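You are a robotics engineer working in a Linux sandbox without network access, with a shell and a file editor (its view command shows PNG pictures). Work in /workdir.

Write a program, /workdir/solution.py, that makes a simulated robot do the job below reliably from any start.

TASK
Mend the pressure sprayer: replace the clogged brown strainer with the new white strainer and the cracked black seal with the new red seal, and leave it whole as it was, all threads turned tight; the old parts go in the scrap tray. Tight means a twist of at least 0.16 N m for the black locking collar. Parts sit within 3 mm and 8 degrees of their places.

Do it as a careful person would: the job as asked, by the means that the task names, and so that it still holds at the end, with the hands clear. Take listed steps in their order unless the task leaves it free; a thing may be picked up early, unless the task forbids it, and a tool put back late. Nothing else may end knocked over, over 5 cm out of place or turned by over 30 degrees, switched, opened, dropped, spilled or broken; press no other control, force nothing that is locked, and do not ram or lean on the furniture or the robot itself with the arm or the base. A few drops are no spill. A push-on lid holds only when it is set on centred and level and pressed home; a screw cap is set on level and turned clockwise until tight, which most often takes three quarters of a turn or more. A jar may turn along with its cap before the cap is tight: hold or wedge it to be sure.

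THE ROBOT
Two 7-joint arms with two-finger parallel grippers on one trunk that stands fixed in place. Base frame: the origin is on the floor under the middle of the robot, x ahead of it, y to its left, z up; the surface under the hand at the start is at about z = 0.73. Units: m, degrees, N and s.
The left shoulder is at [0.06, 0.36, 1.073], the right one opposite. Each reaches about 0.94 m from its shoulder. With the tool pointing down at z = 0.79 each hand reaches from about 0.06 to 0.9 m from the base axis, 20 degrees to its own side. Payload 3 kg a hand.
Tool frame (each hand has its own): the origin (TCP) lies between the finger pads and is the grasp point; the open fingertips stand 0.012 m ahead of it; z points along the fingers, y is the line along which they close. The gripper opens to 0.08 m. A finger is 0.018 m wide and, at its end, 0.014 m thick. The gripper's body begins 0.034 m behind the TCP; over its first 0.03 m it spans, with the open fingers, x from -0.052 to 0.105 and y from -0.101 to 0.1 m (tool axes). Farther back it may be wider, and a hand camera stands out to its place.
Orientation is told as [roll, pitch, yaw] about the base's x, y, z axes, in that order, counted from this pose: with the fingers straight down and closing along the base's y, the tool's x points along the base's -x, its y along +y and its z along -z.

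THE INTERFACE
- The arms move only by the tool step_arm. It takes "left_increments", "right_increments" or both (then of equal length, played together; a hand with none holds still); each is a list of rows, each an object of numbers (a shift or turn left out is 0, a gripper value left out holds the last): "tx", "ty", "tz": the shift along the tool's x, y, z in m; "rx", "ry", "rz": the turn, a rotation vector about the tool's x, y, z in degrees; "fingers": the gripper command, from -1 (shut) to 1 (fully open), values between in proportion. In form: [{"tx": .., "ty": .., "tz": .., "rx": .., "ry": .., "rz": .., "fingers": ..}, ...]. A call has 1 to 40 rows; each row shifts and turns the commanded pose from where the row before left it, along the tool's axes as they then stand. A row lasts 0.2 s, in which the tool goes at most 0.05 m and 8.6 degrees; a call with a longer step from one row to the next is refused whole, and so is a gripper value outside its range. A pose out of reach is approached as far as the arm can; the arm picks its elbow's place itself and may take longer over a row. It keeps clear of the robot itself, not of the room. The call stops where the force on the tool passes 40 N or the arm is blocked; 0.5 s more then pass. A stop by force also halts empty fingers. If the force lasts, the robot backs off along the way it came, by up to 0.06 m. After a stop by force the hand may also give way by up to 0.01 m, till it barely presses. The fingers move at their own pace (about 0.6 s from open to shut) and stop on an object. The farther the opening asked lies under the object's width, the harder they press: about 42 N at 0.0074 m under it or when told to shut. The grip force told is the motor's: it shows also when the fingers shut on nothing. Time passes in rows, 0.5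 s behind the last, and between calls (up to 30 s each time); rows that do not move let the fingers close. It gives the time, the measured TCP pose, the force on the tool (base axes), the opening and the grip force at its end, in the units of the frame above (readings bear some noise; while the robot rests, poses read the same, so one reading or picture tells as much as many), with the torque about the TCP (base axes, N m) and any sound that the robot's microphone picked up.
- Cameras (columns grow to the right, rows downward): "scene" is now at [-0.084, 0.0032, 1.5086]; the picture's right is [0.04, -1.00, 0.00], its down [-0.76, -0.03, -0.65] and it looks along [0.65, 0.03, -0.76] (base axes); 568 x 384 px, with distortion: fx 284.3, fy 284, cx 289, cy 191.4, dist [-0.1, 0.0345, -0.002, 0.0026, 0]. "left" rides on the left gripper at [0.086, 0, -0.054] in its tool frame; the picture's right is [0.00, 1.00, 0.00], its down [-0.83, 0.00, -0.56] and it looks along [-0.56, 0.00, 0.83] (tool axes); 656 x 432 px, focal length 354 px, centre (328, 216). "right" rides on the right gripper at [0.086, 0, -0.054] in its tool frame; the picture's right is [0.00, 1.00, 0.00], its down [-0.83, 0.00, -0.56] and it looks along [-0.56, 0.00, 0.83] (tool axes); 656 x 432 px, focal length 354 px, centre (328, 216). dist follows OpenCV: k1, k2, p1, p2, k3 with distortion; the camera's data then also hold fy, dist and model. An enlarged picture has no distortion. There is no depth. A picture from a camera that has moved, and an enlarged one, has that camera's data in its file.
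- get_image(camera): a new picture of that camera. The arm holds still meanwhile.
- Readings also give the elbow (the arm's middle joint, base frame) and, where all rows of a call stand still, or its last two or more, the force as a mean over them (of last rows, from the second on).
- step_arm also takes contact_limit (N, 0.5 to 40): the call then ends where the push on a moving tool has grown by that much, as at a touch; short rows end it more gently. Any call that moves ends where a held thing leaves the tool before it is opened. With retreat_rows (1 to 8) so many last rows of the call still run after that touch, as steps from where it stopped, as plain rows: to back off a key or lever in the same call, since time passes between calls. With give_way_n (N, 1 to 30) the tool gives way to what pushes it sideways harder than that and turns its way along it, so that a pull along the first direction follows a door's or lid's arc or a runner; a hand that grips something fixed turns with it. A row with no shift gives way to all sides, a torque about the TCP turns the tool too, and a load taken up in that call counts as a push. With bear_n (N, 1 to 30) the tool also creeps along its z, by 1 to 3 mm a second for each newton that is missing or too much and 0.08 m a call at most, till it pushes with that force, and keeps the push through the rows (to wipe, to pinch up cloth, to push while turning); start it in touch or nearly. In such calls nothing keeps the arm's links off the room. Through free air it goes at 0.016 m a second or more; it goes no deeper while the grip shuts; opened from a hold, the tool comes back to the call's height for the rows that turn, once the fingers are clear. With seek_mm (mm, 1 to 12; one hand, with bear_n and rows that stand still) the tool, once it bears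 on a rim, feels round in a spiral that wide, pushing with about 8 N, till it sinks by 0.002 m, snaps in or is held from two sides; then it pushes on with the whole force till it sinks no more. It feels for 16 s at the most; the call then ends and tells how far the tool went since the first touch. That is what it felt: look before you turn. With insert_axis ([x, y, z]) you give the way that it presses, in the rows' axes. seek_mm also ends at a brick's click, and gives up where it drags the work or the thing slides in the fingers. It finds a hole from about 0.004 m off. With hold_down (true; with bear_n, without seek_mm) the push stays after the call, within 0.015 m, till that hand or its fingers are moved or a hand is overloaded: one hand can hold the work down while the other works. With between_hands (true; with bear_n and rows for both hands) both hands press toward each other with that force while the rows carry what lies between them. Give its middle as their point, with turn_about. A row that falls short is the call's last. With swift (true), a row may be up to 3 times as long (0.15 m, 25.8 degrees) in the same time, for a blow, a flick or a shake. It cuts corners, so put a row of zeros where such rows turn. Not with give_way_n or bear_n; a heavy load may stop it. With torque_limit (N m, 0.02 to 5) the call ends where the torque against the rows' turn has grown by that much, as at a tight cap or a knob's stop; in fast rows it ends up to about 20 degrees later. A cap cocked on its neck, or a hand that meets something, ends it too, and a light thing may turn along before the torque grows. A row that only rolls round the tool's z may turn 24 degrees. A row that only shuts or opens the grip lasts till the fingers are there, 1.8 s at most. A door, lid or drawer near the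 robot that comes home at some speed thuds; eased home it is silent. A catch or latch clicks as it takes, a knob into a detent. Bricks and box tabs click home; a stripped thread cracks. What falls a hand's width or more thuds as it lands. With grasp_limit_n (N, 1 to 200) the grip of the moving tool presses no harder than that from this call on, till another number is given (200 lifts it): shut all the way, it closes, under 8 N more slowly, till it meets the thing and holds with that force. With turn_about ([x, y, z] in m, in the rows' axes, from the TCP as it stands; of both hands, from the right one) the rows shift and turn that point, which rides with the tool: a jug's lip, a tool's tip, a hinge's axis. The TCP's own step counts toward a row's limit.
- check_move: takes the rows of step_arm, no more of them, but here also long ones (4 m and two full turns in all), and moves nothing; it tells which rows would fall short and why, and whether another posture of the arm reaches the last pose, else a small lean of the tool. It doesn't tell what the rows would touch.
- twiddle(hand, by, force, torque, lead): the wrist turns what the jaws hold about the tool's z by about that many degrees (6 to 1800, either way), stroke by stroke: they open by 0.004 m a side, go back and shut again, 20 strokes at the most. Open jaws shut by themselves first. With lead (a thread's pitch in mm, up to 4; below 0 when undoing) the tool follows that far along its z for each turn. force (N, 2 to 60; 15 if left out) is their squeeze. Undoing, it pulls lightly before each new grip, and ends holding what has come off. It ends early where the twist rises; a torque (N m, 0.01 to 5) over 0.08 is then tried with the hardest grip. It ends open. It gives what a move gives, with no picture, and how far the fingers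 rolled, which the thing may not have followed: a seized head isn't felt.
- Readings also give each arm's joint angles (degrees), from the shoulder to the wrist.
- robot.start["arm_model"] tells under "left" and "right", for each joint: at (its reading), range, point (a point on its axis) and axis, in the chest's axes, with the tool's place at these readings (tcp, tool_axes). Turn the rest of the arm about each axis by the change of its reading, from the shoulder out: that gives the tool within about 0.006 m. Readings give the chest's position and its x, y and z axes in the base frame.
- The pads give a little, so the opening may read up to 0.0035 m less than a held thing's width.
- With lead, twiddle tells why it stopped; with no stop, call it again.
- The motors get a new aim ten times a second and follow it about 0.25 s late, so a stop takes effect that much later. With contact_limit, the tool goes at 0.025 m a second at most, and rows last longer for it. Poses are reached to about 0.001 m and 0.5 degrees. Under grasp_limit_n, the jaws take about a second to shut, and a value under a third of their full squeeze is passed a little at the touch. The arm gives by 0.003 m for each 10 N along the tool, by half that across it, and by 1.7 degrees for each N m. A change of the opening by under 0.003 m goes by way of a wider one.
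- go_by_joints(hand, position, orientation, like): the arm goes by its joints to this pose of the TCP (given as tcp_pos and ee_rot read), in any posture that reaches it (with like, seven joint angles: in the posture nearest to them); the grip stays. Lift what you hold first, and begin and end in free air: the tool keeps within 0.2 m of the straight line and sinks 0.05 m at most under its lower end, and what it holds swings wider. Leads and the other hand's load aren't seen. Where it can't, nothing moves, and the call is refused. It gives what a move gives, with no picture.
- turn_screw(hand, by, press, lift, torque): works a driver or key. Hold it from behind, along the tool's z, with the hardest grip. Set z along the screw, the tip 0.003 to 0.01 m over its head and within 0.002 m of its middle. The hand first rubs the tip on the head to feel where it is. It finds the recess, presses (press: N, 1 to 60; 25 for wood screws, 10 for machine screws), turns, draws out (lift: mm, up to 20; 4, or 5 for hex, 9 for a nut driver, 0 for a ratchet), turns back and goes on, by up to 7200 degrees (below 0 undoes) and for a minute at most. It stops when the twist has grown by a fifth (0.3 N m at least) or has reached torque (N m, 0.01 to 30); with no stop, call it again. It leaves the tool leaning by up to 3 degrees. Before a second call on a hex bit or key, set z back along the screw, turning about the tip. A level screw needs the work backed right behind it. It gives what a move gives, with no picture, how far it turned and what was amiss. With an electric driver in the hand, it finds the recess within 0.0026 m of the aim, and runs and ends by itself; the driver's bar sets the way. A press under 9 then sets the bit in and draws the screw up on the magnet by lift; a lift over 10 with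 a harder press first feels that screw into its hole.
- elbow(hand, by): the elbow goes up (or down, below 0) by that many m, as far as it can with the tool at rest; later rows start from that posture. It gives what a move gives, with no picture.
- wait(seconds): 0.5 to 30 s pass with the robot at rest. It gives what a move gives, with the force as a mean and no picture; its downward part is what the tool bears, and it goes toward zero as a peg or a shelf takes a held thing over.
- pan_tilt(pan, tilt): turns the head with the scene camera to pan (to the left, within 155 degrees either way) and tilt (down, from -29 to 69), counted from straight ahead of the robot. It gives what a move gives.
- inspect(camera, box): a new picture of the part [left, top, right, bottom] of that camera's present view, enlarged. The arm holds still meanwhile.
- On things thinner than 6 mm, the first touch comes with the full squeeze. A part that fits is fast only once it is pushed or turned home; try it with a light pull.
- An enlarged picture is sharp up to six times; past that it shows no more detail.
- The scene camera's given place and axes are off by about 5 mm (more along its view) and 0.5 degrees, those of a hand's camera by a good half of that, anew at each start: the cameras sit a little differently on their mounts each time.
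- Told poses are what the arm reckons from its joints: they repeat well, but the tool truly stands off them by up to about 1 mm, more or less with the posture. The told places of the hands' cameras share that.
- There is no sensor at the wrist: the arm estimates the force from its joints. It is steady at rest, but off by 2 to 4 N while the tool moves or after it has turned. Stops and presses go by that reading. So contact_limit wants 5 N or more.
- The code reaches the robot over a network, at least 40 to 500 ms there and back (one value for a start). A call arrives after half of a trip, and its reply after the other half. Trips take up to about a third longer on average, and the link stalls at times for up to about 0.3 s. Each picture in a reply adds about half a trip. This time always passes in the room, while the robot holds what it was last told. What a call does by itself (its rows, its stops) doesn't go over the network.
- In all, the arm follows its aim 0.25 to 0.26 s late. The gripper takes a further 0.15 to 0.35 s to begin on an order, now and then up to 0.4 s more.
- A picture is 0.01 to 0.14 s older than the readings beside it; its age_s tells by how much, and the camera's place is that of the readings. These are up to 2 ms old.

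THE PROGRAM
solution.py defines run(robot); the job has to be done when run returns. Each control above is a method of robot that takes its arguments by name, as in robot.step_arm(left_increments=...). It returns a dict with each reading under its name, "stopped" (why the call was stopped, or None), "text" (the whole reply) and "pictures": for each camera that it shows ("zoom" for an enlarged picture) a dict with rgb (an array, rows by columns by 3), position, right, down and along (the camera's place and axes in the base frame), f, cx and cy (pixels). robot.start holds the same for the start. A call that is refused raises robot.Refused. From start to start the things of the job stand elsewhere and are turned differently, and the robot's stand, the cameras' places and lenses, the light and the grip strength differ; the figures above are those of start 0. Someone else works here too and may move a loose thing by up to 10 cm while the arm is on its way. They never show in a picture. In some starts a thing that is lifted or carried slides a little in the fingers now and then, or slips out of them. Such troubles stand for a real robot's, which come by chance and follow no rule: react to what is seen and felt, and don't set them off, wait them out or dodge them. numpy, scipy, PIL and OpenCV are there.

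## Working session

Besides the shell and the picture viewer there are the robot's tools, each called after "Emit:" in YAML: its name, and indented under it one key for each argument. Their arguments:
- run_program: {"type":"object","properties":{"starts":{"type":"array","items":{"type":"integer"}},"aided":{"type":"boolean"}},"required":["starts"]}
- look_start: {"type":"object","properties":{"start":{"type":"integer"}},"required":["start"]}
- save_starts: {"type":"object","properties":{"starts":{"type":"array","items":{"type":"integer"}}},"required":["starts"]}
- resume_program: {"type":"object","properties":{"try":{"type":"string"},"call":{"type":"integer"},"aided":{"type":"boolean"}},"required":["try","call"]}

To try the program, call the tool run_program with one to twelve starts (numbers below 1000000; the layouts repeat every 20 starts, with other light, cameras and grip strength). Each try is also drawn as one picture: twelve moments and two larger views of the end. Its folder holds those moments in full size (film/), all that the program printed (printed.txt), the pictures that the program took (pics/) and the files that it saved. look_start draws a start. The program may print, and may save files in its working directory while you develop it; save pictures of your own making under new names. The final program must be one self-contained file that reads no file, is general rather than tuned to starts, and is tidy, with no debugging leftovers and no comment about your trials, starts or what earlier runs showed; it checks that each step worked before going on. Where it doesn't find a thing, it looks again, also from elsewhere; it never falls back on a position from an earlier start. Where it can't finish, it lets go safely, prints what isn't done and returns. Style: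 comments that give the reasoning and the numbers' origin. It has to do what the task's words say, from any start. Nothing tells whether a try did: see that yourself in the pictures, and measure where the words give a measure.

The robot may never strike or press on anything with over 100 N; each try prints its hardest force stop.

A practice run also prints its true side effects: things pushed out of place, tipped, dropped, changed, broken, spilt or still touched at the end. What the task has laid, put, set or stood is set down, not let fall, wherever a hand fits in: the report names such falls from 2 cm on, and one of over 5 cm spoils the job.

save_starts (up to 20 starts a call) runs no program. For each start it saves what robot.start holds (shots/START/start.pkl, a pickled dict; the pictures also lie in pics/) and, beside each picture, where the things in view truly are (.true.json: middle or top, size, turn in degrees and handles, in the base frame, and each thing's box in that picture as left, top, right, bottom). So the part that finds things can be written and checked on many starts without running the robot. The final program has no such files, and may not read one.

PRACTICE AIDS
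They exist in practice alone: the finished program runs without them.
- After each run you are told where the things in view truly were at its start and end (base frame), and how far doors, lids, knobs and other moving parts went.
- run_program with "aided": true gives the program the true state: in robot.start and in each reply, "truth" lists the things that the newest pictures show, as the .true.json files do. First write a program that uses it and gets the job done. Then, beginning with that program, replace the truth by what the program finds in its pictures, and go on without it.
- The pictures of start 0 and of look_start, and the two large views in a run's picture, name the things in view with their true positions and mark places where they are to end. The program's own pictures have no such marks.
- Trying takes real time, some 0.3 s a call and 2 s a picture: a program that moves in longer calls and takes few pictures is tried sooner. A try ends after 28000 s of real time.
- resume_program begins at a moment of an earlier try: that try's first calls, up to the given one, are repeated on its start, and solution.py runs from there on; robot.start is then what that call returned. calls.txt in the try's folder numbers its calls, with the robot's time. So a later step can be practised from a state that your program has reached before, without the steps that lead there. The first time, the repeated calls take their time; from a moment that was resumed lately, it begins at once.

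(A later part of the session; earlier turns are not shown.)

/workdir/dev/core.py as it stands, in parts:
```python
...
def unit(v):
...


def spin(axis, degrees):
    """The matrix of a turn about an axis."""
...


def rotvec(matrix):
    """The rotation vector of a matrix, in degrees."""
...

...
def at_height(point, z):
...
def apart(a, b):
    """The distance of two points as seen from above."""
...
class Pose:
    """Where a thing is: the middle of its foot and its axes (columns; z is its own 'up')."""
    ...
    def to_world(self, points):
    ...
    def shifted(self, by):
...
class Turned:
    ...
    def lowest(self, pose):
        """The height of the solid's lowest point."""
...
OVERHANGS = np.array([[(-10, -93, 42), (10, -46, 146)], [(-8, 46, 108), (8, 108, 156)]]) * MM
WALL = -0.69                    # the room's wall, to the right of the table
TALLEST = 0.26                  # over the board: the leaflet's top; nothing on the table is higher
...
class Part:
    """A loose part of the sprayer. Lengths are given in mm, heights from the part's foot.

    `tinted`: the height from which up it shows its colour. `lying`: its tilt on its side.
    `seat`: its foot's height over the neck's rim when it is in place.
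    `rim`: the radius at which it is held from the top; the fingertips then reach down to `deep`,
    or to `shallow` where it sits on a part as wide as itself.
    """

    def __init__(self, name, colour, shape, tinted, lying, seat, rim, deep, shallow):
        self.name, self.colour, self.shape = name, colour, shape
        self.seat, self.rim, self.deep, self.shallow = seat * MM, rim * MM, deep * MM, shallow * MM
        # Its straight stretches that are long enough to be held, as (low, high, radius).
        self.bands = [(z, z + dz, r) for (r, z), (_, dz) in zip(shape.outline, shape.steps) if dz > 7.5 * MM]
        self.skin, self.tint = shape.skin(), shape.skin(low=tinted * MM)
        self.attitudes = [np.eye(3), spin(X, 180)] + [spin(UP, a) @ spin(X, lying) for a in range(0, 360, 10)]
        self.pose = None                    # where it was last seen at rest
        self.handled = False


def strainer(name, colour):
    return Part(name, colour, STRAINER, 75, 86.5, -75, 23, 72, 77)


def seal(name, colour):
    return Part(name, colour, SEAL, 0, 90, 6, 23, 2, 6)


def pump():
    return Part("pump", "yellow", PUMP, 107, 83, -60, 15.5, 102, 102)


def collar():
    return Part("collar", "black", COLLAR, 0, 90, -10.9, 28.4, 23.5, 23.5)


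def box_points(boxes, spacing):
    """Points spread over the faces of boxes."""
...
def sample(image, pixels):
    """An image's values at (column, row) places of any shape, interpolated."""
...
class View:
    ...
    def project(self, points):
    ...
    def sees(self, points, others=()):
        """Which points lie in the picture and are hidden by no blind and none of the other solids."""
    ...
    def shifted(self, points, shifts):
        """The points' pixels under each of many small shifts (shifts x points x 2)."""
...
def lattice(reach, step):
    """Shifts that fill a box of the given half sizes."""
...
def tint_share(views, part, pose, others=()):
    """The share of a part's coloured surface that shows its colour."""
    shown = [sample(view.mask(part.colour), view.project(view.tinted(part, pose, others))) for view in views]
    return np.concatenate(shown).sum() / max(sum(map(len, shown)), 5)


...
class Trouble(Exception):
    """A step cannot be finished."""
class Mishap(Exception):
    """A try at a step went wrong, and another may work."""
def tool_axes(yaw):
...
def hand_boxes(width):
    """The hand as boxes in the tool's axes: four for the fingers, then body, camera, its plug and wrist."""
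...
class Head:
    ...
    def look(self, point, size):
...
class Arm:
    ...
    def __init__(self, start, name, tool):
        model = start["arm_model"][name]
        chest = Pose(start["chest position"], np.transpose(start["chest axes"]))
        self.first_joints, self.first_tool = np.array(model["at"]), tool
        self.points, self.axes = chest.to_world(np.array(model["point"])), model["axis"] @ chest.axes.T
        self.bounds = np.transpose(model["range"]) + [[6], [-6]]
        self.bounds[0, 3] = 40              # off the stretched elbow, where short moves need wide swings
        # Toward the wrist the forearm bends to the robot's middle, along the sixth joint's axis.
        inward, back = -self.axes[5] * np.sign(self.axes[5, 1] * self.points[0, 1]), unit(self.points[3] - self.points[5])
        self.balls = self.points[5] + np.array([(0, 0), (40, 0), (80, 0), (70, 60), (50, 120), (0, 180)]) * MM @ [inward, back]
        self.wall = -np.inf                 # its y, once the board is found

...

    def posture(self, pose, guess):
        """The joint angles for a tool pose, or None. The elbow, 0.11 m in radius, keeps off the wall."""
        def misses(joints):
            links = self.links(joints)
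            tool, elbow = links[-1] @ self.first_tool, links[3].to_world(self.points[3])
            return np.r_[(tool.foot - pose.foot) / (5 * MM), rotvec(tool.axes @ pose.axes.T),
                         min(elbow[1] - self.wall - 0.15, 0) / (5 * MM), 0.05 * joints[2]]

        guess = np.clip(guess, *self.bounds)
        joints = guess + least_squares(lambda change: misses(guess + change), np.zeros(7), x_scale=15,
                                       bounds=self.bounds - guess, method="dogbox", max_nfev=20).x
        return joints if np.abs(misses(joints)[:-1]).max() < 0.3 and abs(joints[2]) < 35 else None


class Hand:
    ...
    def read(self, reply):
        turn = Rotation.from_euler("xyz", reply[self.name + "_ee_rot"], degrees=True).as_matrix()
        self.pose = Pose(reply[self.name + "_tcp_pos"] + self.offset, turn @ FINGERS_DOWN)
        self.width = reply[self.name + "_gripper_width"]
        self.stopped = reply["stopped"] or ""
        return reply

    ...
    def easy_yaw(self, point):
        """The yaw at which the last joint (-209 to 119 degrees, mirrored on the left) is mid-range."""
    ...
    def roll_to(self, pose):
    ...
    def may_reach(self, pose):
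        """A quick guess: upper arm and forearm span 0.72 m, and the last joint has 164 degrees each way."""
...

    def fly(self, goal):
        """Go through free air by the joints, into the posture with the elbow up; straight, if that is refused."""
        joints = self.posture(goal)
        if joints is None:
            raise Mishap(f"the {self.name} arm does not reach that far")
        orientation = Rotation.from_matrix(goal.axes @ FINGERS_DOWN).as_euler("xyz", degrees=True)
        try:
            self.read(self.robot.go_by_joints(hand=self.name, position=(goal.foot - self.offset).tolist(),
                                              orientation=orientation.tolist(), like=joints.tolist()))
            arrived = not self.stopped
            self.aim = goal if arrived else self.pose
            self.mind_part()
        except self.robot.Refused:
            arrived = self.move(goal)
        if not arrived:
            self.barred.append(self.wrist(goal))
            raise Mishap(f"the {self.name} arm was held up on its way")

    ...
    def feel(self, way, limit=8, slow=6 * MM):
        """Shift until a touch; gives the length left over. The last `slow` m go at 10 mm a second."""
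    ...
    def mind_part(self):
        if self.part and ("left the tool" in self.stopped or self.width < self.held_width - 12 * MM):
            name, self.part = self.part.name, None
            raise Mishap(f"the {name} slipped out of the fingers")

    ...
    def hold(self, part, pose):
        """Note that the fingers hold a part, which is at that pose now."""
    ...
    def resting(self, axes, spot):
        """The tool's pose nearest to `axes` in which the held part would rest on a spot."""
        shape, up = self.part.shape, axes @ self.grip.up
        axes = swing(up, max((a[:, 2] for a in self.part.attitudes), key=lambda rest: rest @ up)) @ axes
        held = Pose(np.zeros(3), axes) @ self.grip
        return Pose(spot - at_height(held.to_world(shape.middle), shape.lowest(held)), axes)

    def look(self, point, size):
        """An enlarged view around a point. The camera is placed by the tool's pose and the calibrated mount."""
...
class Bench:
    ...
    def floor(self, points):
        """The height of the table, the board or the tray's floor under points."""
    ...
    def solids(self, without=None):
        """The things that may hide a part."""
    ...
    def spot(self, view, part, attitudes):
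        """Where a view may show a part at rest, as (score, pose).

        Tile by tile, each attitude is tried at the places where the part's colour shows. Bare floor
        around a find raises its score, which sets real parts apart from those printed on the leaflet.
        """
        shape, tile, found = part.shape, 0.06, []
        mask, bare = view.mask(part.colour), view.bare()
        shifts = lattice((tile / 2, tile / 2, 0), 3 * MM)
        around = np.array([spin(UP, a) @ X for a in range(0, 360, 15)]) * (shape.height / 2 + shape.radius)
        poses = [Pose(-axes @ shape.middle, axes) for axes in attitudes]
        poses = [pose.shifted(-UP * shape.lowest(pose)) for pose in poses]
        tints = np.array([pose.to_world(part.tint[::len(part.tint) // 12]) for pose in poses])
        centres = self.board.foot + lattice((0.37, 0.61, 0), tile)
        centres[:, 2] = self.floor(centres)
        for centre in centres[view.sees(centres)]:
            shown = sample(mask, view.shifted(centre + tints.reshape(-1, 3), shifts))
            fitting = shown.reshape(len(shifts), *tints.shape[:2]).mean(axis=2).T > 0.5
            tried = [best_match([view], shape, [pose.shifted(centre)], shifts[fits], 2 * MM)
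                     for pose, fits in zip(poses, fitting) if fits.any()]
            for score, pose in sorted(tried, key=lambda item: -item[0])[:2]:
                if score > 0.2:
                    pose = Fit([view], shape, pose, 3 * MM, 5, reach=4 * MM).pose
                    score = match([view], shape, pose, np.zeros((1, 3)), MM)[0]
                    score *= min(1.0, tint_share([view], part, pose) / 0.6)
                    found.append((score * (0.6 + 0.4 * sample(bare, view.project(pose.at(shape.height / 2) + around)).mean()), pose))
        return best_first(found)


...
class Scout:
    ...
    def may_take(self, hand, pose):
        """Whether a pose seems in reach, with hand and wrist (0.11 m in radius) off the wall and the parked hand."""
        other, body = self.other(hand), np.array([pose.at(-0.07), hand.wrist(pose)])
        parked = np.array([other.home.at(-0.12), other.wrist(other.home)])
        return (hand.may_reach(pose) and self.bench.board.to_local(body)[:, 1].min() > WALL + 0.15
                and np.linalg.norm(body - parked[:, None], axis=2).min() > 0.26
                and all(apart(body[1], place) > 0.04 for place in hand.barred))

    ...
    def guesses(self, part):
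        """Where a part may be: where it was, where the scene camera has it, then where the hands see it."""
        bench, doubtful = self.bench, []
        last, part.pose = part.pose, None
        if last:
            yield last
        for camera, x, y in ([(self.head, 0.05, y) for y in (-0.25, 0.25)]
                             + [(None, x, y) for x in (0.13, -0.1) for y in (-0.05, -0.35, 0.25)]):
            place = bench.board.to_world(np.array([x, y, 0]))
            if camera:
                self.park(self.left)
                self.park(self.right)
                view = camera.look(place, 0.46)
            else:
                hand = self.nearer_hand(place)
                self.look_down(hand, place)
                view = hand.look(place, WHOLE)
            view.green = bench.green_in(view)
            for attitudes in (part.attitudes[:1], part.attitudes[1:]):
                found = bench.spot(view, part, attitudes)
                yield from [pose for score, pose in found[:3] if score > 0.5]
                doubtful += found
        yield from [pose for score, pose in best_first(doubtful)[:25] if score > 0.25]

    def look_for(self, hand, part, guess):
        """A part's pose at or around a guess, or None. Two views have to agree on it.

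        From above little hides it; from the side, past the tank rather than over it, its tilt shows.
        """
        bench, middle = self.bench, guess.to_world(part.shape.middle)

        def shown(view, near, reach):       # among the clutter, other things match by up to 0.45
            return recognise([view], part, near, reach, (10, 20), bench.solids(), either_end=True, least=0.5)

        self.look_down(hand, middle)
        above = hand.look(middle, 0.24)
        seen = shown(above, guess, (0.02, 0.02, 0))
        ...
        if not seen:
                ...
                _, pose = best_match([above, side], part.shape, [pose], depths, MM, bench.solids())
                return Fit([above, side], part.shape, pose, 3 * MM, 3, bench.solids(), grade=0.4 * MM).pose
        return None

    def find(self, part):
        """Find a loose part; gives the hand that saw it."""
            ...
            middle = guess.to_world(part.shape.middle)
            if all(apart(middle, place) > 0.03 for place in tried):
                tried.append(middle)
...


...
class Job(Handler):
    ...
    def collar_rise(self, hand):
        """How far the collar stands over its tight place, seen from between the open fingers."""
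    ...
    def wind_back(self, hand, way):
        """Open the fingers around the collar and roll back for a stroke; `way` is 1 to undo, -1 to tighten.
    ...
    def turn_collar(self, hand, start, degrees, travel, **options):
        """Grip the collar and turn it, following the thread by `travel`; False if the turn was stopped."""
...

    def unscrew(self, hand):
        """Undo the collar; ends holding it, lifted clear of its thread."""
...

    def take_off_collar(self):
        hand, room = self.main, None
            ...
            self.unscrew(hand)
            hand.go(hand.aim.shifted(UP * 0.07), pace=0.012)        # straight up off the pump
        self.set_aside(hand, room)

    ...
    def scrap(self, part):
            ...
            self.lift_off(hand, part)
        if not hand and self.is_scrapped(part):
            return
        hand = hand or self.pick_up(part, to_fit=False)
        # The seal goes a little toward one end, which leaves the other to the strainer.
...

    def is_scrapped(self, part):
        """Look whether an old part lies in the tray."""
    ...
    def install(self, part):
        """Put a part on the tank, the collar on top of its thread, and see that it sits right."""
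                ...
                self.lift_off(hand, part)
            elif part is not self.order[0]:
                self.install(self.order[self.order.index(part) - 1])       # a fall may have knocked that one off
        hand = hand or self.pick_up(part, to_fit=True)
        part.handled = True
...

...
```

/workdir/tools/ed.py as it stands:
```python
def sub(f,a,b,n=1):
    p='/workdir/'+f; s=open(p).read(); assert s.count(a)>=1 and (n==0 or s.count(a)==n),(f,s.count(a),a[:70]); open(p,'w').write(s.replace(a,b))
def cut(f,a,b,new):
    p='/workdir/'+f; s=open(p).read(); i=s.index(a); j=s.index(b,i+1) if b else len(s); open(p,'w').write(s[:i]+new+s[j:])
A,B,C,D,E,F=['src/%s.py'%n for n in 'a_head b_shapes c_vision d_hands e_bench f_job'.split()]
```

View /tmp/a.png

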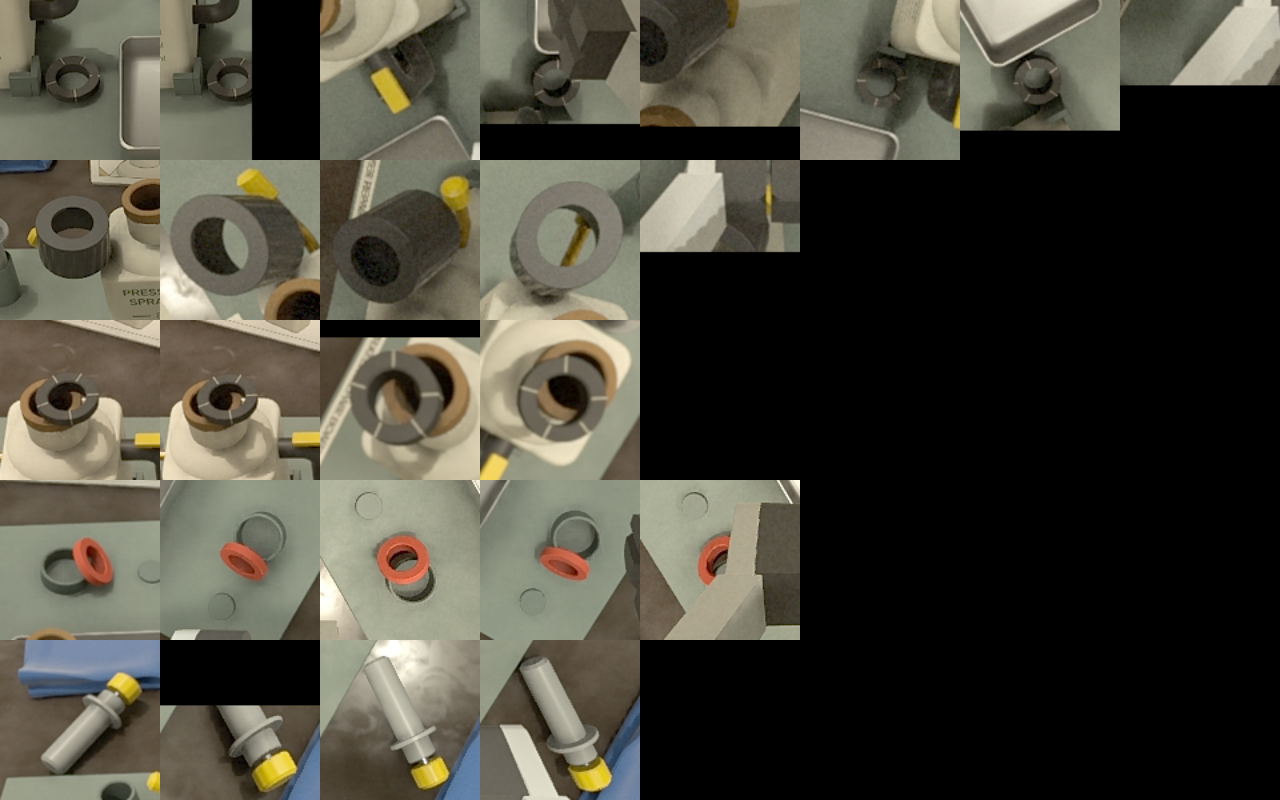

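```bash
cd /workdir && ./py - <<'EOF'
from ed import *
# attitudes
sub(B,"`lying`: its tilt on its side.","`tilts`: at which it may lie or lean.")
sub(B,"tinted, lying, seat,","tinted, tilts, seat,")
cut(B,"        self.attitudes = [np.eye(3)","def strainer(",'''        self.attitudes = [np.eye(3), spin(X, 180)]
        self.attitudes += [spin(UP, a) @ spin(X, tilt) for tilt in tilts for a in range(0, 360, 10 * len(tilts))]
        self.rests = [axes[:, 2] for axes in self.attitudes if not 0.2 < abs(axes[2, 2]) < 0.99]
        self.pose = None                    # where it was last seen at rest
        self.lost_at = None                 # where it slipped out of the fingers
        self.handled = False


''')
sub(B,"75, 86.5, -75","75, [86.5], -75"); sub(B,"SEAL, 0, 90, 6","SEAL, 0, [45, 135], 6"); sub(B,"107, 83, -60","107, [83], -60"); sub(B,"COLLAR, 0, 90, -10.9","COLLAR, 0, [35, 90], -10.9")
sub(D,"max((a[:, 2] for a in self.part.attitudes), key","max(self.part.rests, key")
sub(D,'''        return Pose(spot - at_height(held.to_world(shape.middle), shape.lowest(held)), axes)''',
'''        lowest = min(shape.lowest(held), (box_points(hand_boxes(self.width), 1) @ axes[2]).min())
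        return Pose(spot - at_height(held.to_world(shape.middle), lowest), axes)''')
sub(D,'''            name, self.part = self.part.name, None
            raise Mishap(f"the {name} slipped''','''            part, self.part = self.part, None
            part.lost_at = self.pose.foot
            raise Mishap(f"the {part.name} slipped''')
sub(E,'''        centres[:, 2] = self.floor(centres)
''','''        centres[:, 2] = self.floor(centres)
        centres = np.vstack([centres, self.board.to_world(PERCHES)])
''')
sub(B,"WALL = -0.69 ",'''PERCHES = np.array([(0, -60, 140), (0, 60, 140), (0, 0, 186)]) * MM       # a fallen part may lie on these, or on the neck
WALL = -0.69 ''')
sub(C,'''    """The share of a part's coloured surface that shows its colour."""''','''    """The share of a part's coloured surface that shows its colour; a half if none of it is in sight."""''')
sub(C,"return np.concatenate(shown).sum() / max(sum(map(len, shown)), 5)","return np.concatenate(shown + [[0, 1]]).mean()")
# wall
sub(D,'''        self.width = reply[self.name + "_gripper_width"]
''','''        self.width, self.joints = reply[self.name + "_gripper_width"], reply[self.name + "_joint angles"]
''')
sub(D,'''        self.bounds[0, 3] = 40 ''','''        self.bounds[0, 1] = -62             # with the upper arm farther back, any swing throws the elbow wide
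        self.bounds[0, 3] = 40 ''')
sub(D,'''    def posture(self, pose, guess):
        """The joint angles for a tool pose, or None. The elbow, 0.11 m in radius, keeps off the wall."""
        def misses(joints):
            links = self.links(joints)
            tool, elbow = links[-1] @ self.first_tool, links[3].to_world(self.points[3])
            return np.r_[(tool.foot - pose.foot) / (5 * MM), rotvec(tool.axes @ pose.axes.T),
                         min(elbow[1] - self.wall - 0.15, 0) / (5 * MM), 0.05 * joints[2]]
''','''    def wall_gap(self, links):
        """The room between the wall and the elbow, which is 0.11 m in radius."""
        return links[3].to_world(self.points[3])[1] - self.wall - 0.11

    def posture(self, pose, guess):
        """The joint angles for a tool pose with the elbow 40 mm off the wall, or None."""
        def misses(joints):
            links = self.links(joints)
            tool = links[-1] @ self.first_tool
            return np.r_[(tool.foot - pose.foot) / (5 * MM), rotvec(tool.axes @ pose.axes.T),
                         min(self.wall_gap(links) - 0.04, 0) / (5 * MM), 0.05 * joints[2]]
''')
sub(D,'''    def fly(self, goal):
        """Go through free air by the joints, into the posture with the elbow up; straight, if that is refused."""
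''','''    def fly(self, goal):
        """Go through free air. Where the elbow would swing to the wall, the hand goes by way of a place farther out."""
        joints = self.posture(goal)
        path = [] if joints is None else np.linspace(self.joints, joints, 9)
        if any(self.arm.wall_gap(self.arm.links(joints)) < 0.028 for joints in path):
            outward = unit(at_height(self.aim.foot + goal.foot - 2 * self.shoulder, 0))
            place = at_height(self.shoulder + 0.55 * outward, self.home.foot[2])
            self.move_joints(Pose(place, tool_axes(self.easy_yaw(place))))
        self.move_joints(goal)

    def move_joints(self, goal):
        """Go by the joints, into the posture with the elbow up; straight, if that is refused."""
''')
sub(F,"return (hand.may_reach(pose) and self","return (hand.may_reach(pose) and pose.foot[0] > 0.2 and self")
# search
sub(F,'''        if last:
            yield last
''','''        if last:
            yield last
        if part.lost_at is not None:
            yield Pose(at_height(part.lost_at, bench.floor(part.lost_at)))
''')
sub(F,"where it was, where the scene camera has it, then where the hands see it.","where it was or fell, where the scene camera has it, then where the hands see it.")
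sub(F,"all(apart(middle, place) > 0.03 for place in tried)","all(np.linalg.norm(middle - place) > 0.03 for place in tried)")
sub(F,'''                return Fit([above, side], part.shape, pose, 3 * MM, 3, bench.solids(), grade=0.4 * MM).pose
''','''                fit = Fit([above, side], part.shape, pose, 3 * MM, 3, bench.solids(), grade=0.4 * MM)
                if fit.share > 0.6:
                    return fit.pose
''')
sub(F,'''            elif part is not self.order[0]:
                self.install(self.order[self.order.index(part) - 1])       # a fall may have knocked that one off
''','''            elif part is not self.order[0] and self.find(part) and part.pose.foot[2] < self.bench.neck.foot[2]:
                self.install(self.order[self.order.index(part) - 1])       # its fall may have knocked that one off
''')
sub(F,'''        if not hand and self.is_scrapped(part):
            return
''','''        if not hand and self.setbacks > 2 and self.is_scrapped(part):
            return              # it has slipped into the tray, where no hand gets at it
''')
cut(F,"    def unscrew(self, hand):","    def take_off_collar",'''    def comes_off(self, hand):
        """Lift the gripped collar, or put it back if the tank comes along.

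        The tank is too light to be felt, so its shoulder is compared from picture to picture. From
        17 mm up a collar that slips is out of the fingers before it can catch its thread again.
        """
        start, neck = hand.aim, self.bench.neck.foot
        before, rises = hand.look(neck, WHOLE), np.arange(-2, 19) * MM
        points = self.bench.board.to_world(np.vstack([lattice((0.055, 0.055, 0), MM), lattice((0.01, 0.11, 0), MM)]))
        points += UP * FIXTURES[0, 1, 2]
        for lift in UP * np.c_[[7, 17]] * MM:
            hand.go(start.shifted(lift), pace=4 * MM)
            after, hiding = hand.look(neck, WHOLE), [(HEAD, self.collar.pose), (HEAD, self.collar.pose.shifted(lift))]
            shown = points[before.sees(points, hiding) & after.sees(points, hiding) & after.sees(points + lift, hiding)]
            was = sample(before.log, before.project(shown))
            changes = [np.std(sample(after.log, after.project(shown + UP * rise)) - was) for rise in rises]
            if rises[np.argmin(changes)] > 3 * MM:
                hand.feel(-lift)
                return False
        hand.hold(self.collar, self.collar.pose.shifted(lift))
        return True

    def unscrew(self, hand):
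        """Undo the collar; ends holding it, lifted clear of its thread."""
        for _ in range(10):
            start = self.wind_back(hand, 1)
            needed = (THREAD - self.collar_rise(hand)) / PITCH * 360
            degrees = np.clip(needed + 130, 90, self.STROKE)        # 130 to spare: the height is good to a third of a turn
            limit = self.TIGHT + self.DRIFT * np.clip(needed + 40, 0, degrees)
            self.turn_collar(hand, start, degrees, PITCH * degrees / 360, roll=14, torque_limit=float(limit))
            self.collar.pose = self.collar.pose.shifted(hand.aim.foot - start.foot)
            if hand.roll_to(start) < 40:
                # A collar that has only just caught its thread jams backward; a little forward frees it.
                self.turn_collar(hand, self.wind_back(hand, -1).shifted(UP * MM), -60, -PITCH / 6, torque_limit=1.0)
            elif degrees > needed + 60 and self.comes_off(hand):
                return
        raise Trouble("the collar does not come off")

''')
sub(F,"UP * 0.07), pace=0.012)        # straight","UP * 0.06), pace=0.012)        # straight")
EOF
./py tools/spots.py
```

```text
(53, 'old_seal') #0 0.47/0.39 5s | #0 0.44/0.40 4s | #82 0.13/0.40 5s | #13 0.28/0.53 4s | #90 0.06/0.36 4s | #11 0.24/0.37 5s | #0 0.43/0.31 5s | -/0.28 4s
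(53, 'collar') #0 0.58/0.43 3s | #0 0.57/0.40 5s | #9 0.30/0.41 3s | #0 0.44/0.40 4s | #22 0.23/0.41 3s
(38, 'old_seal') #1 0.39/0.40 4s | #2 0.38/0.40 4s | #4 0.40/0.44 4s | #4 0.37/0.41 5s
(42, 'new_seal') #0 0.50/0.00 0s | #0 0.55/0.00 0s | #0 0.63/0.00 0s | #0 0.63/0.00 1s | #0 0.26/0.00 0s
(42, 'pump') #0 0.49/0.18 1s | #0 0.45/0.13 1s | #0 0.39/0.19 1s | #0 0.53/0.23 1s
```

```bash
cd /workdir && wc -l src/* && cat mk && cat dev/drop.py && cat src/a_head.py src/b_shapes.py
```

```text
  189 src/a_head.py
  111 src/b_shapes.py
  239 src/c_vision.py
  346 src/d_hands.py
  181 src/e_bench.py
  816 src/f_job.py
 1882 total
#!/bin/bash
# ./mk [extra dev files]: dev build with logging;  ./mk final: clean build
cd /workdir; ./build.sh
if [ "$1" = final ]; then cp dev/core.py solution.py; else cat dev/core.py dev/aid.py "$@" > solution.py; fi
cd /tmp && python3 -c "import solution" && wc -l /workdir/solution.py


DROP_P=0.4; TRIES=5
def INJECT(spy):
    rng=np.random.default_rng(int(spy.start['pictures']['scene']['rgb'].sum())); S=dict(left=None,done=set())
    _hold=Hand.hold
    def hold(self,part,pose):
        _hold(self,part,pose); key=(part.name,apart(pose.foot,JOB.bench.neck.foot)<.02 and not part.handled or part.name.startswith('old'))
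        S['left']=None
        if key not in S['done'] and rng.random()<DROP_P: S['left']=int(rng.integers(4,20))
        S['done'].add(key)
    Hand.hold=hold
    _play=Hand.play
    def play(self,rows,**o):
        if self.part and S['left'] is not None and not o and rows and 'tx' in rows[0]:
            if len(rows)>=S['left']:
                k=S['left']; S['left']=None
                _play(self,rows[:k]); log('DROP',self.part.name,((self.pose@self.grip).foot-JOB.bench.board.foot)/MM)
                _play(self,[{'fingers':2*(self.width+.005)/.08-1}]); _play(self,[{'fingers':-1}]); self.stopped='the held thing left the tool'; return False
            S['left']-=len(rows)
        return _play(self,rows,**o)
    Hand.play=play
"""Mend the pressure sprayer: new strainer, new seal, old parts into the scrap tray.

The leaflet gives the stack on the tank's neck, from below: strainer, seal, pump, collar.
All four are turned parts, so one method finds them all: the edges of a solid of revolution
are fitted to the pictures. The fits have under a millimetre of play, so each hand's camera
is first calibrated on the sprayer, and each part is measured again as it sits in the fingers.

Units: m, degrees, N; tables of shapes are in mm.
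"""
import contextlib
import functools
import itertools

import cv2
import numpy as np
from scipy import ndimage
from scipy.optimize import least_squares
from scipy.spatial.transform import Rotation

MM = 0.001
X, Y, UP = np.eye(3)


# ---------------------------------------------------------------------------- geometry

def unit(v):
    v = np.asarray(v, float)
    return v / np.maximum(np.linalg.norm(v, axis=-1, keepdims=True), 1e-12)


def spin(axis, degrees):
    """The matrix of a turn about an axis."""
    return Rotation.from_rotvec(unit(axis) * degrees, degrees=True).as_matrix()


def rotvec(matrix):
    """The rotation vector of a matrix, in degrees."""
    return Rotation.from_matrix(matrix).as_rotvec(degrees=True)


def angle(a, b):
    return float(np.degrees(np.arccos(np.clip(unit(a) @ unit(b), -1, 1))))


def across(axis):
    """Two unit vectors square to the axis and to each other."""
    first = unit(np.cross(axis, X if abs(axis[0]) < 0.7 else Y))
    return first, np.cross(axis, first)


def swing(a, b):
    """The smallest turn that takes direction a to direction b."""
    normal = np.cross(a, b)
    return spin(normal if np.linalg.norm(normal) > 1e-9 else across(a)[0], angle(a, b))


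def at_height(point, z):
    return np.array([point[0], point[1], z])


def apart(a, b):
    """The distance of two points as seen from above."""
    return float(np.hypot(a[0] - b[0], a[1] - b[1]))


class Pose:
    """Where a thing is: the middle of its foot and its axes (columns; z is its own 'up')."""

    def __init__(self, foot, axes=None):
        self.foot = np.array(foot, float)
        self.axes = np.eye(3) if axes is None else axes

    @property
    def up(self):
        return self.axes[:, 2]

    def at(self, height):
        return self.foot + self.up * height

    def to_world(self, points):
        return points @ self.axes.T + self.foot

    def to_local(self, points):
        return (points - self.foot) @ self.axes

    def shifted(self, by):
        return Pose(self.foot + by, self.axes)

    def turned(self, turn, about):
        return Pose(about + turn @ (self.foot - about), turn @ self.axes)

    def inverse(self):
        return Pose(-self.foot @ self.axes, self.axes.T)

    def __matmul__(self, inner):
        return Pose(self.to_world(inner.foot), self.axes @ inner.axes)


class Turned:
    """A solid of revolution, given by its outline as (radius, height) in mm.

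    The outline runs outward along the underside, up the outside and inward over the top.
    The corners listed in `faint` show no dependable line and are left out of the edges.
    """

    def __init__(self, outline, faint=()):
        self.outline = np.array(outline, float) * MM
        self.radius, self.height = self.outline.max(axis=0)
        self.middle = UP * (self.height + self.outline[:, 1].min()) / 2
        self.steps = np.roll(self.outline, -1, axis=0) - self.outline
        turn = np.linspace(0, 2 * np.pi, 48, endpoint=False)
        out = np.c_[np.cos(turn), np.sin(turn), 0 * turn]
        rings = [r * out + z * UP for k, (r, z) in enumerate(self.outline) if r > 0 and k not in faint]
        self.rings = np.vstack(rings), np.tile(np.cross(UP, out), (len(rings), 1))

    def hides(self, points, eye):
        """Which points the solid hides from the eye: each ray is cut with each cone and disc."""
        ray = unit(eye - points)
        a = (ray[:, :2] ** 2).sum(1)[:, None]
        b = (ray[:, :2] * points[:, :2]).sum(1)[:, None]
        c = (points[:, :2] ** 2).sum(1)[:, None]
        z, rise = points[:, 2:], ray[:, 2:]
        (r0, z0), (dr, dz) = self.outline.T, self.steps.T
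        flat = np.abs(dz) < 1e-9
        own = 0.7 * MM                      # a cut nearer than this is the point's own surface
        with np.errstate(all="ignore"):
            t = (z0 - z) / rise
            share = (np.sqrt(a * t * t + 2 * b * t + c) - r0) / dr
            hit = flat & (t > own) & (share >= 0) & (share <= 1)
            start, slope = r0 + dr / dz * (z - z0), dr / dz * rise
            qa, qb, qc = a - slope ** 2, b - start * slope, c - start ** 2
            for sign in (-1, 1):
                t = (-qb + sign * np.sqrt(qb * qb - qa * qc)) / qa
                share = (z + t * rise - z0) / dz
                hit |= ~flat & (t > own) & (share >= 0) & (share <= 1)
        return hit.any(axis=1)

    def edges(self, eye):
        """Points and directions of the corner lines and silhouettes that the eye sees."""
        points, directions = [self.rings[0]], [self.rings[1]]
        far, bearing = np.hypot(eye[0], eye[1]) + 1e-9, np.arctan2(eye[1], eye[0])
        for (r, z), (dr, dz) in zip(self.outline, self.steps):
            if dz < 3 * MM:
                continue
            grazing = (r + dr / dz * (eye[2] - z)) / far
            if abs(grazing) < 1:
                count = int(np.ceil(dz / (3 * MM)))
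                share = (np.arange(count)[:, None] + 0.5) / count
                for turn in bearing + np.arccos(grazing) * np.array([-1, 1]):
                    out = np.array([np.cos(turn), np.sin(turn), 0])
                    points.append((r + dr * share) * out + (z + dz * share) * UP)
                    directions.append(np.tile(unit(dr * out + dz * UP), (count, 1)))
        points, directions = np.vstack(points), np.vstack(directions)
        seen = ~self.hides(points, eye)
        return points[seen], directions[seen]

    def skin(self, low=-1.0, high=1.0, spacing=5 * MM):
        """Points spread over the surface between two heights."""
        points = []
        for corner, step in zip(self.outline, self.steps):
            count = round(np.linalg.norm(step) / spacing + 0.2)
            for r, z in corner + step * (np.arange(count)[:, None] + 0.5) / max(count, 1):
                if r > 0 and low <= z <= high:
                    turn = np.linspace(0, 2 * np.pi, max(4, int(2 * np.pi * r / spacing)), endpoint=False)
                    points.append(np.c_[r * np.cos(turn), r * np.sin(turn), z + 0 * turn])
        return np.vstack(points)

    def lowest(self, pose):
        """The height of the solid's lowest point."""
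        r, z = self.outline.T
        return pose.foot[2] + (z * pose.up[2] - r * np.hypot(*pose.up[:2])).min()


class Frame:
    """A thing known by straight edges, given as pairs of end points in mm."""

    def __init__(self, lines, spacing):
        points, directions = [], []
        for a, b in np.array(lines, float) * MM:
            count = int(np.linalg.norm(b - a) / spacing) + 1
            points.append(a + (b - a) * (np.arange(count)[:, None] + 0.5) / count)
            directions.append(np.tile(unit(b - a), (count, 1)))
        self.lines = np.vstack(points), np.vstack(directions)
        self.middle = self.lines[0].mean(axis=0)

    def edges(self, _eye):
        return self.lines


# ---------------------------------------------------------------------------- the things
# Shapes as measured on enlarged pictures, with the 46 mm of the flanges for a scale.

NECK = Turned([(0, -20), (23, -20), (23, 0), (20.5, 0), (19.5, -1.5), (19.5, -19), (0, -19)], faint=(1, 5))
TANK = Turned([(0, -176), (44, -176), (44, -30), (23, -20), (23, 0), (19.5, 0), (19.5, -170), (0, -170)])
STRAINER = Turned([(0, 0), (16.7, 0), (18.5, 1.6), (18.5, 75), (23, 75), (23, 85), (17.5, 85), (16.5, 84),
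                   (16.5, 2), (0, 2)], faint=(3, 8))
SEAL = Turned([(14, 0), (16, 0), (16, 4), (23, 4), (23, 12), (15, 12), (14, 11)], faint=(2,))
PUMP_TOP = [(13.6, 99), (5, 99), (5, 106), (14, 106), (15.5, 107.4), (15.5, 123), (12.6, 126), (0, 126)]
PUMP = Turned([(0, 0), (11.5, 0), (13.5, 2), (13.5, 78), (23, 78), (23, 81), (13.6, 81)] + PUMP_TOP,
              faint=(3, 6, 8, 9, 10))
COLLAR = Turned([(24.5, 0), (28.4, 0), (28.4, 37.2), (16.6, 37.2), (16.6, 32), (24.5, 32)], faint=(4, 5))
# The tight collar with the pump that stands out of it.
HEAD = Turned([(0, 0), (28.4, 0), (28.4, 37.2), (16.6, 37.2), (16.6, 32), (13.6, 32)]
              + [(r, z - 49.1) for r, z in PUMP_TOP], faint=(4, 5, 7, 8, 9))
HEAD_SEAT = -10.9 * MM          # its foot against the neck's rim
PITCH = 4 * MM                  # of the collar's thread
THREAD = 10 * MM                # its length: two and a half turns

# The repair board, counted from the point of its top under the tank's axis.
NECK_HEIGHT = 176 * MM
BOARD_THICKNESS = 8 * MM
BOARD_CORNERS = np.array([(-160, -310, 0), (140, -310, 0), (140, 310, 0), (-160, 310, 0)])
BOARD = Frame(list(zip(BOARD_CORNERS, np.roll(BOARD_CORNERS, 1, axis=0))), 10 * MM)
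STAND = Turned([(0, 0), (18, 0), (18, 45), (15, 45), (15, 1), (0, 1)], faint=(4,))      # the tube for the pump
STAND_PLACE = np.array([75, 175, 0]) * MM
# Boxes (low and high corner): the tank, a low ring and the tank's corner stops; then its handle and wand.
FIXTURES = np.array([[(-46, -46, 0), (46, 46, 140)], [(53, -197, 0), (97, -153, 16)]]
                    + [[(x, y, 0), (x + 24, y + 24, 22)] for x in (-54, 30) for y in (-54, 30)]) * MM
OVERHANGS = np.array([[(-10, -93, 42), (10, -46, 146)], [(-8, 46, 108), (8, 108, 156)]]) * MM
PERCHES = np.array([(0, -60, 140), (0, 60, 140), (0, 0, 186)]) * MM       # a fallen part may lie on these, or on the neck
WALL = -0.69                    # the room's wall, to the right of the table
TALLEST = 0.26                  # over the board: the leaflet's top; nothing on the table is higher

# The leaflet, an A3 card that leans back by 27 degrees, from the middle of its lower edge.
LEAFLET_CORNERS = np.array([(0, -210, 0), (0, 210, 0), (135, 210, 265), (135, -210, 265)])
LEAFLET = Frame(list(zip(LEAFLET_CORNERS, np.roll(LEAFLET_CORNERS, 1, axis=0))), 10 * MM)
LEAFLET_FACE = np.linspace(*np.linspace(LEAFLET_CORNERS[[0, 3]], LEAFLET_CORNERS[[1, 2]], 120, axis=1), 60).reshape(-1, 3) * MM

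# The scrap tray, from the middle of its underside: the straight parts of its rim, its floor and walls.
TRAY = Frame([[(-72, s * y, 30), (72, s * y, 30)] for s in (-1, 1) for y in (57, 60)]
             + [[(s * x, -47, 30), (s * x, 47, 30)] for s in (-1, 1) for x in (82, 85)], 4 * MM)
TRAY_BOXES = np.array([[(-85, -60, 0), (85, 60, 4)], [(-85, -60, 0), (85, -55, 30)], [(-85, 55, 0), (85, 60, 30)],
                       [(-85, -60, 0), (-80, 60, 30)], [(80, -60, 0), (85, 60, 30)]]) * MM

# Colours as ranges of log(red / green), log(green / blue) and log(brightness), each less the
# board's own value in the same camera; that takes out the light and the camera's cast.
COLOURS = {"board": ((-0.05, 0.05), (-0.08, 0.1), (-1.6, 0.4)),
           "table": ((0.18, 0.36), (0.0, 0.24), (-2.5, -0.5)),
           "red": ((0.55, 3), (-0.2, 0.6), (-2.5, 1)),
           "yellow": ((0.05, 0.45), (0.55, 4), (-2.5, 1)),
           "brown": ((0.3, 0.6), (0.27, 0.7), (-2.5, 0.4)),
           "black": ((0.03, 0.2), (-0.15, 0.2), (-3, 0.4)),
           "white": ((0.04, 0.2), (-0.12, 0.12), (-0.6, 1.5))}


class Part:
    """A loose part of the sprayer. Lengths are given in mm, heights from the part's foot.

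    `tinted`: the height from which up it shows its colour. `tilts`: at which it may lie or lean.
    `seat`: its foot's height over the neck's rim when it is in place.
    `rim`: the radius at which it is held from the top; the fingertips then reach down to `deep`,
    or to `shallow` where it sits on a part as wide as itself.
    """

    def __init__(self, name, colour, shape, tinted, tilts, seat, rim, deep, shallow):
        self.name, self.colour, self.shape = name, colour, shape
        self.seat, self.rim, self.deep, self.shallow = seat * MM, rim * MM, deep * MM, shallow * MM
        # Its straight stretches that are long enough to be held, as (low, high, radius).
        self.bands = [(z, z + dz, r) for (r, z), (_, dz) in zip(shape.outline, shape.steps) if dz > 7.5 * MM]
        self.skin, self.tint = shape.skin(), shape.skin(low=tinted * MM)
        self.attitudes = [np.eye(3), spin(X, 180)]
        self.attitudes += [spin(UP, a) @ spin(X, tilt) for tilt in tilts for a in range(0, 360, 10 * len(tilts))]
        self.rests = [axes[:, 2] for axes in self.attitudes if not 0.2 < abs(axes[2, 2]) < 0.99]
        self.pose = None                    # where it was last seen at rest
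        self.lost_at = None                 # where it slipped out of the fingers
        self.handled = False


def strainer(name, colour):
    return Part(name, colour, STRAINER, 75, [86.5], -75, 23, 72, 77)


def seal(name, colour):
    return Part(name, colour, SEAL, 0, [45, 135], 6, 23, 2, 6)


def pump():
    return Part("pump", "yellow", PUMP, 107, [83], -60, 15.5, 102, 102)


def collar():
    return Part("collar", "black", COLLAR, 0, [35, 90], -10.9, 28.4, 23.5, 23.5)


def box_points(boxes, spacing):
    """Points spread over the faces of boxes."""
    points = []
    for low, high in boxes:
        lines = [np.linspace(a, b, int((b - a) / spacing) + 2) for a, b in zip(low, high)]
        grid = np.stack(np.meshgrid(*lines), axis=-1).reshape(-1, 3)
        points.append(grid[((grid == low) | (grid == high)).any(axis=1)])
    return np.vstack(points)


def box_distance(boxes, points):
    """The least distance between boxes and points."""
    outside = np.maximum(np.maximum(boxes[:, None, 0] - points, points - boxes[:, None, 1]), 0)
    return np.linalg.norm(outside, axis=2).min()
```

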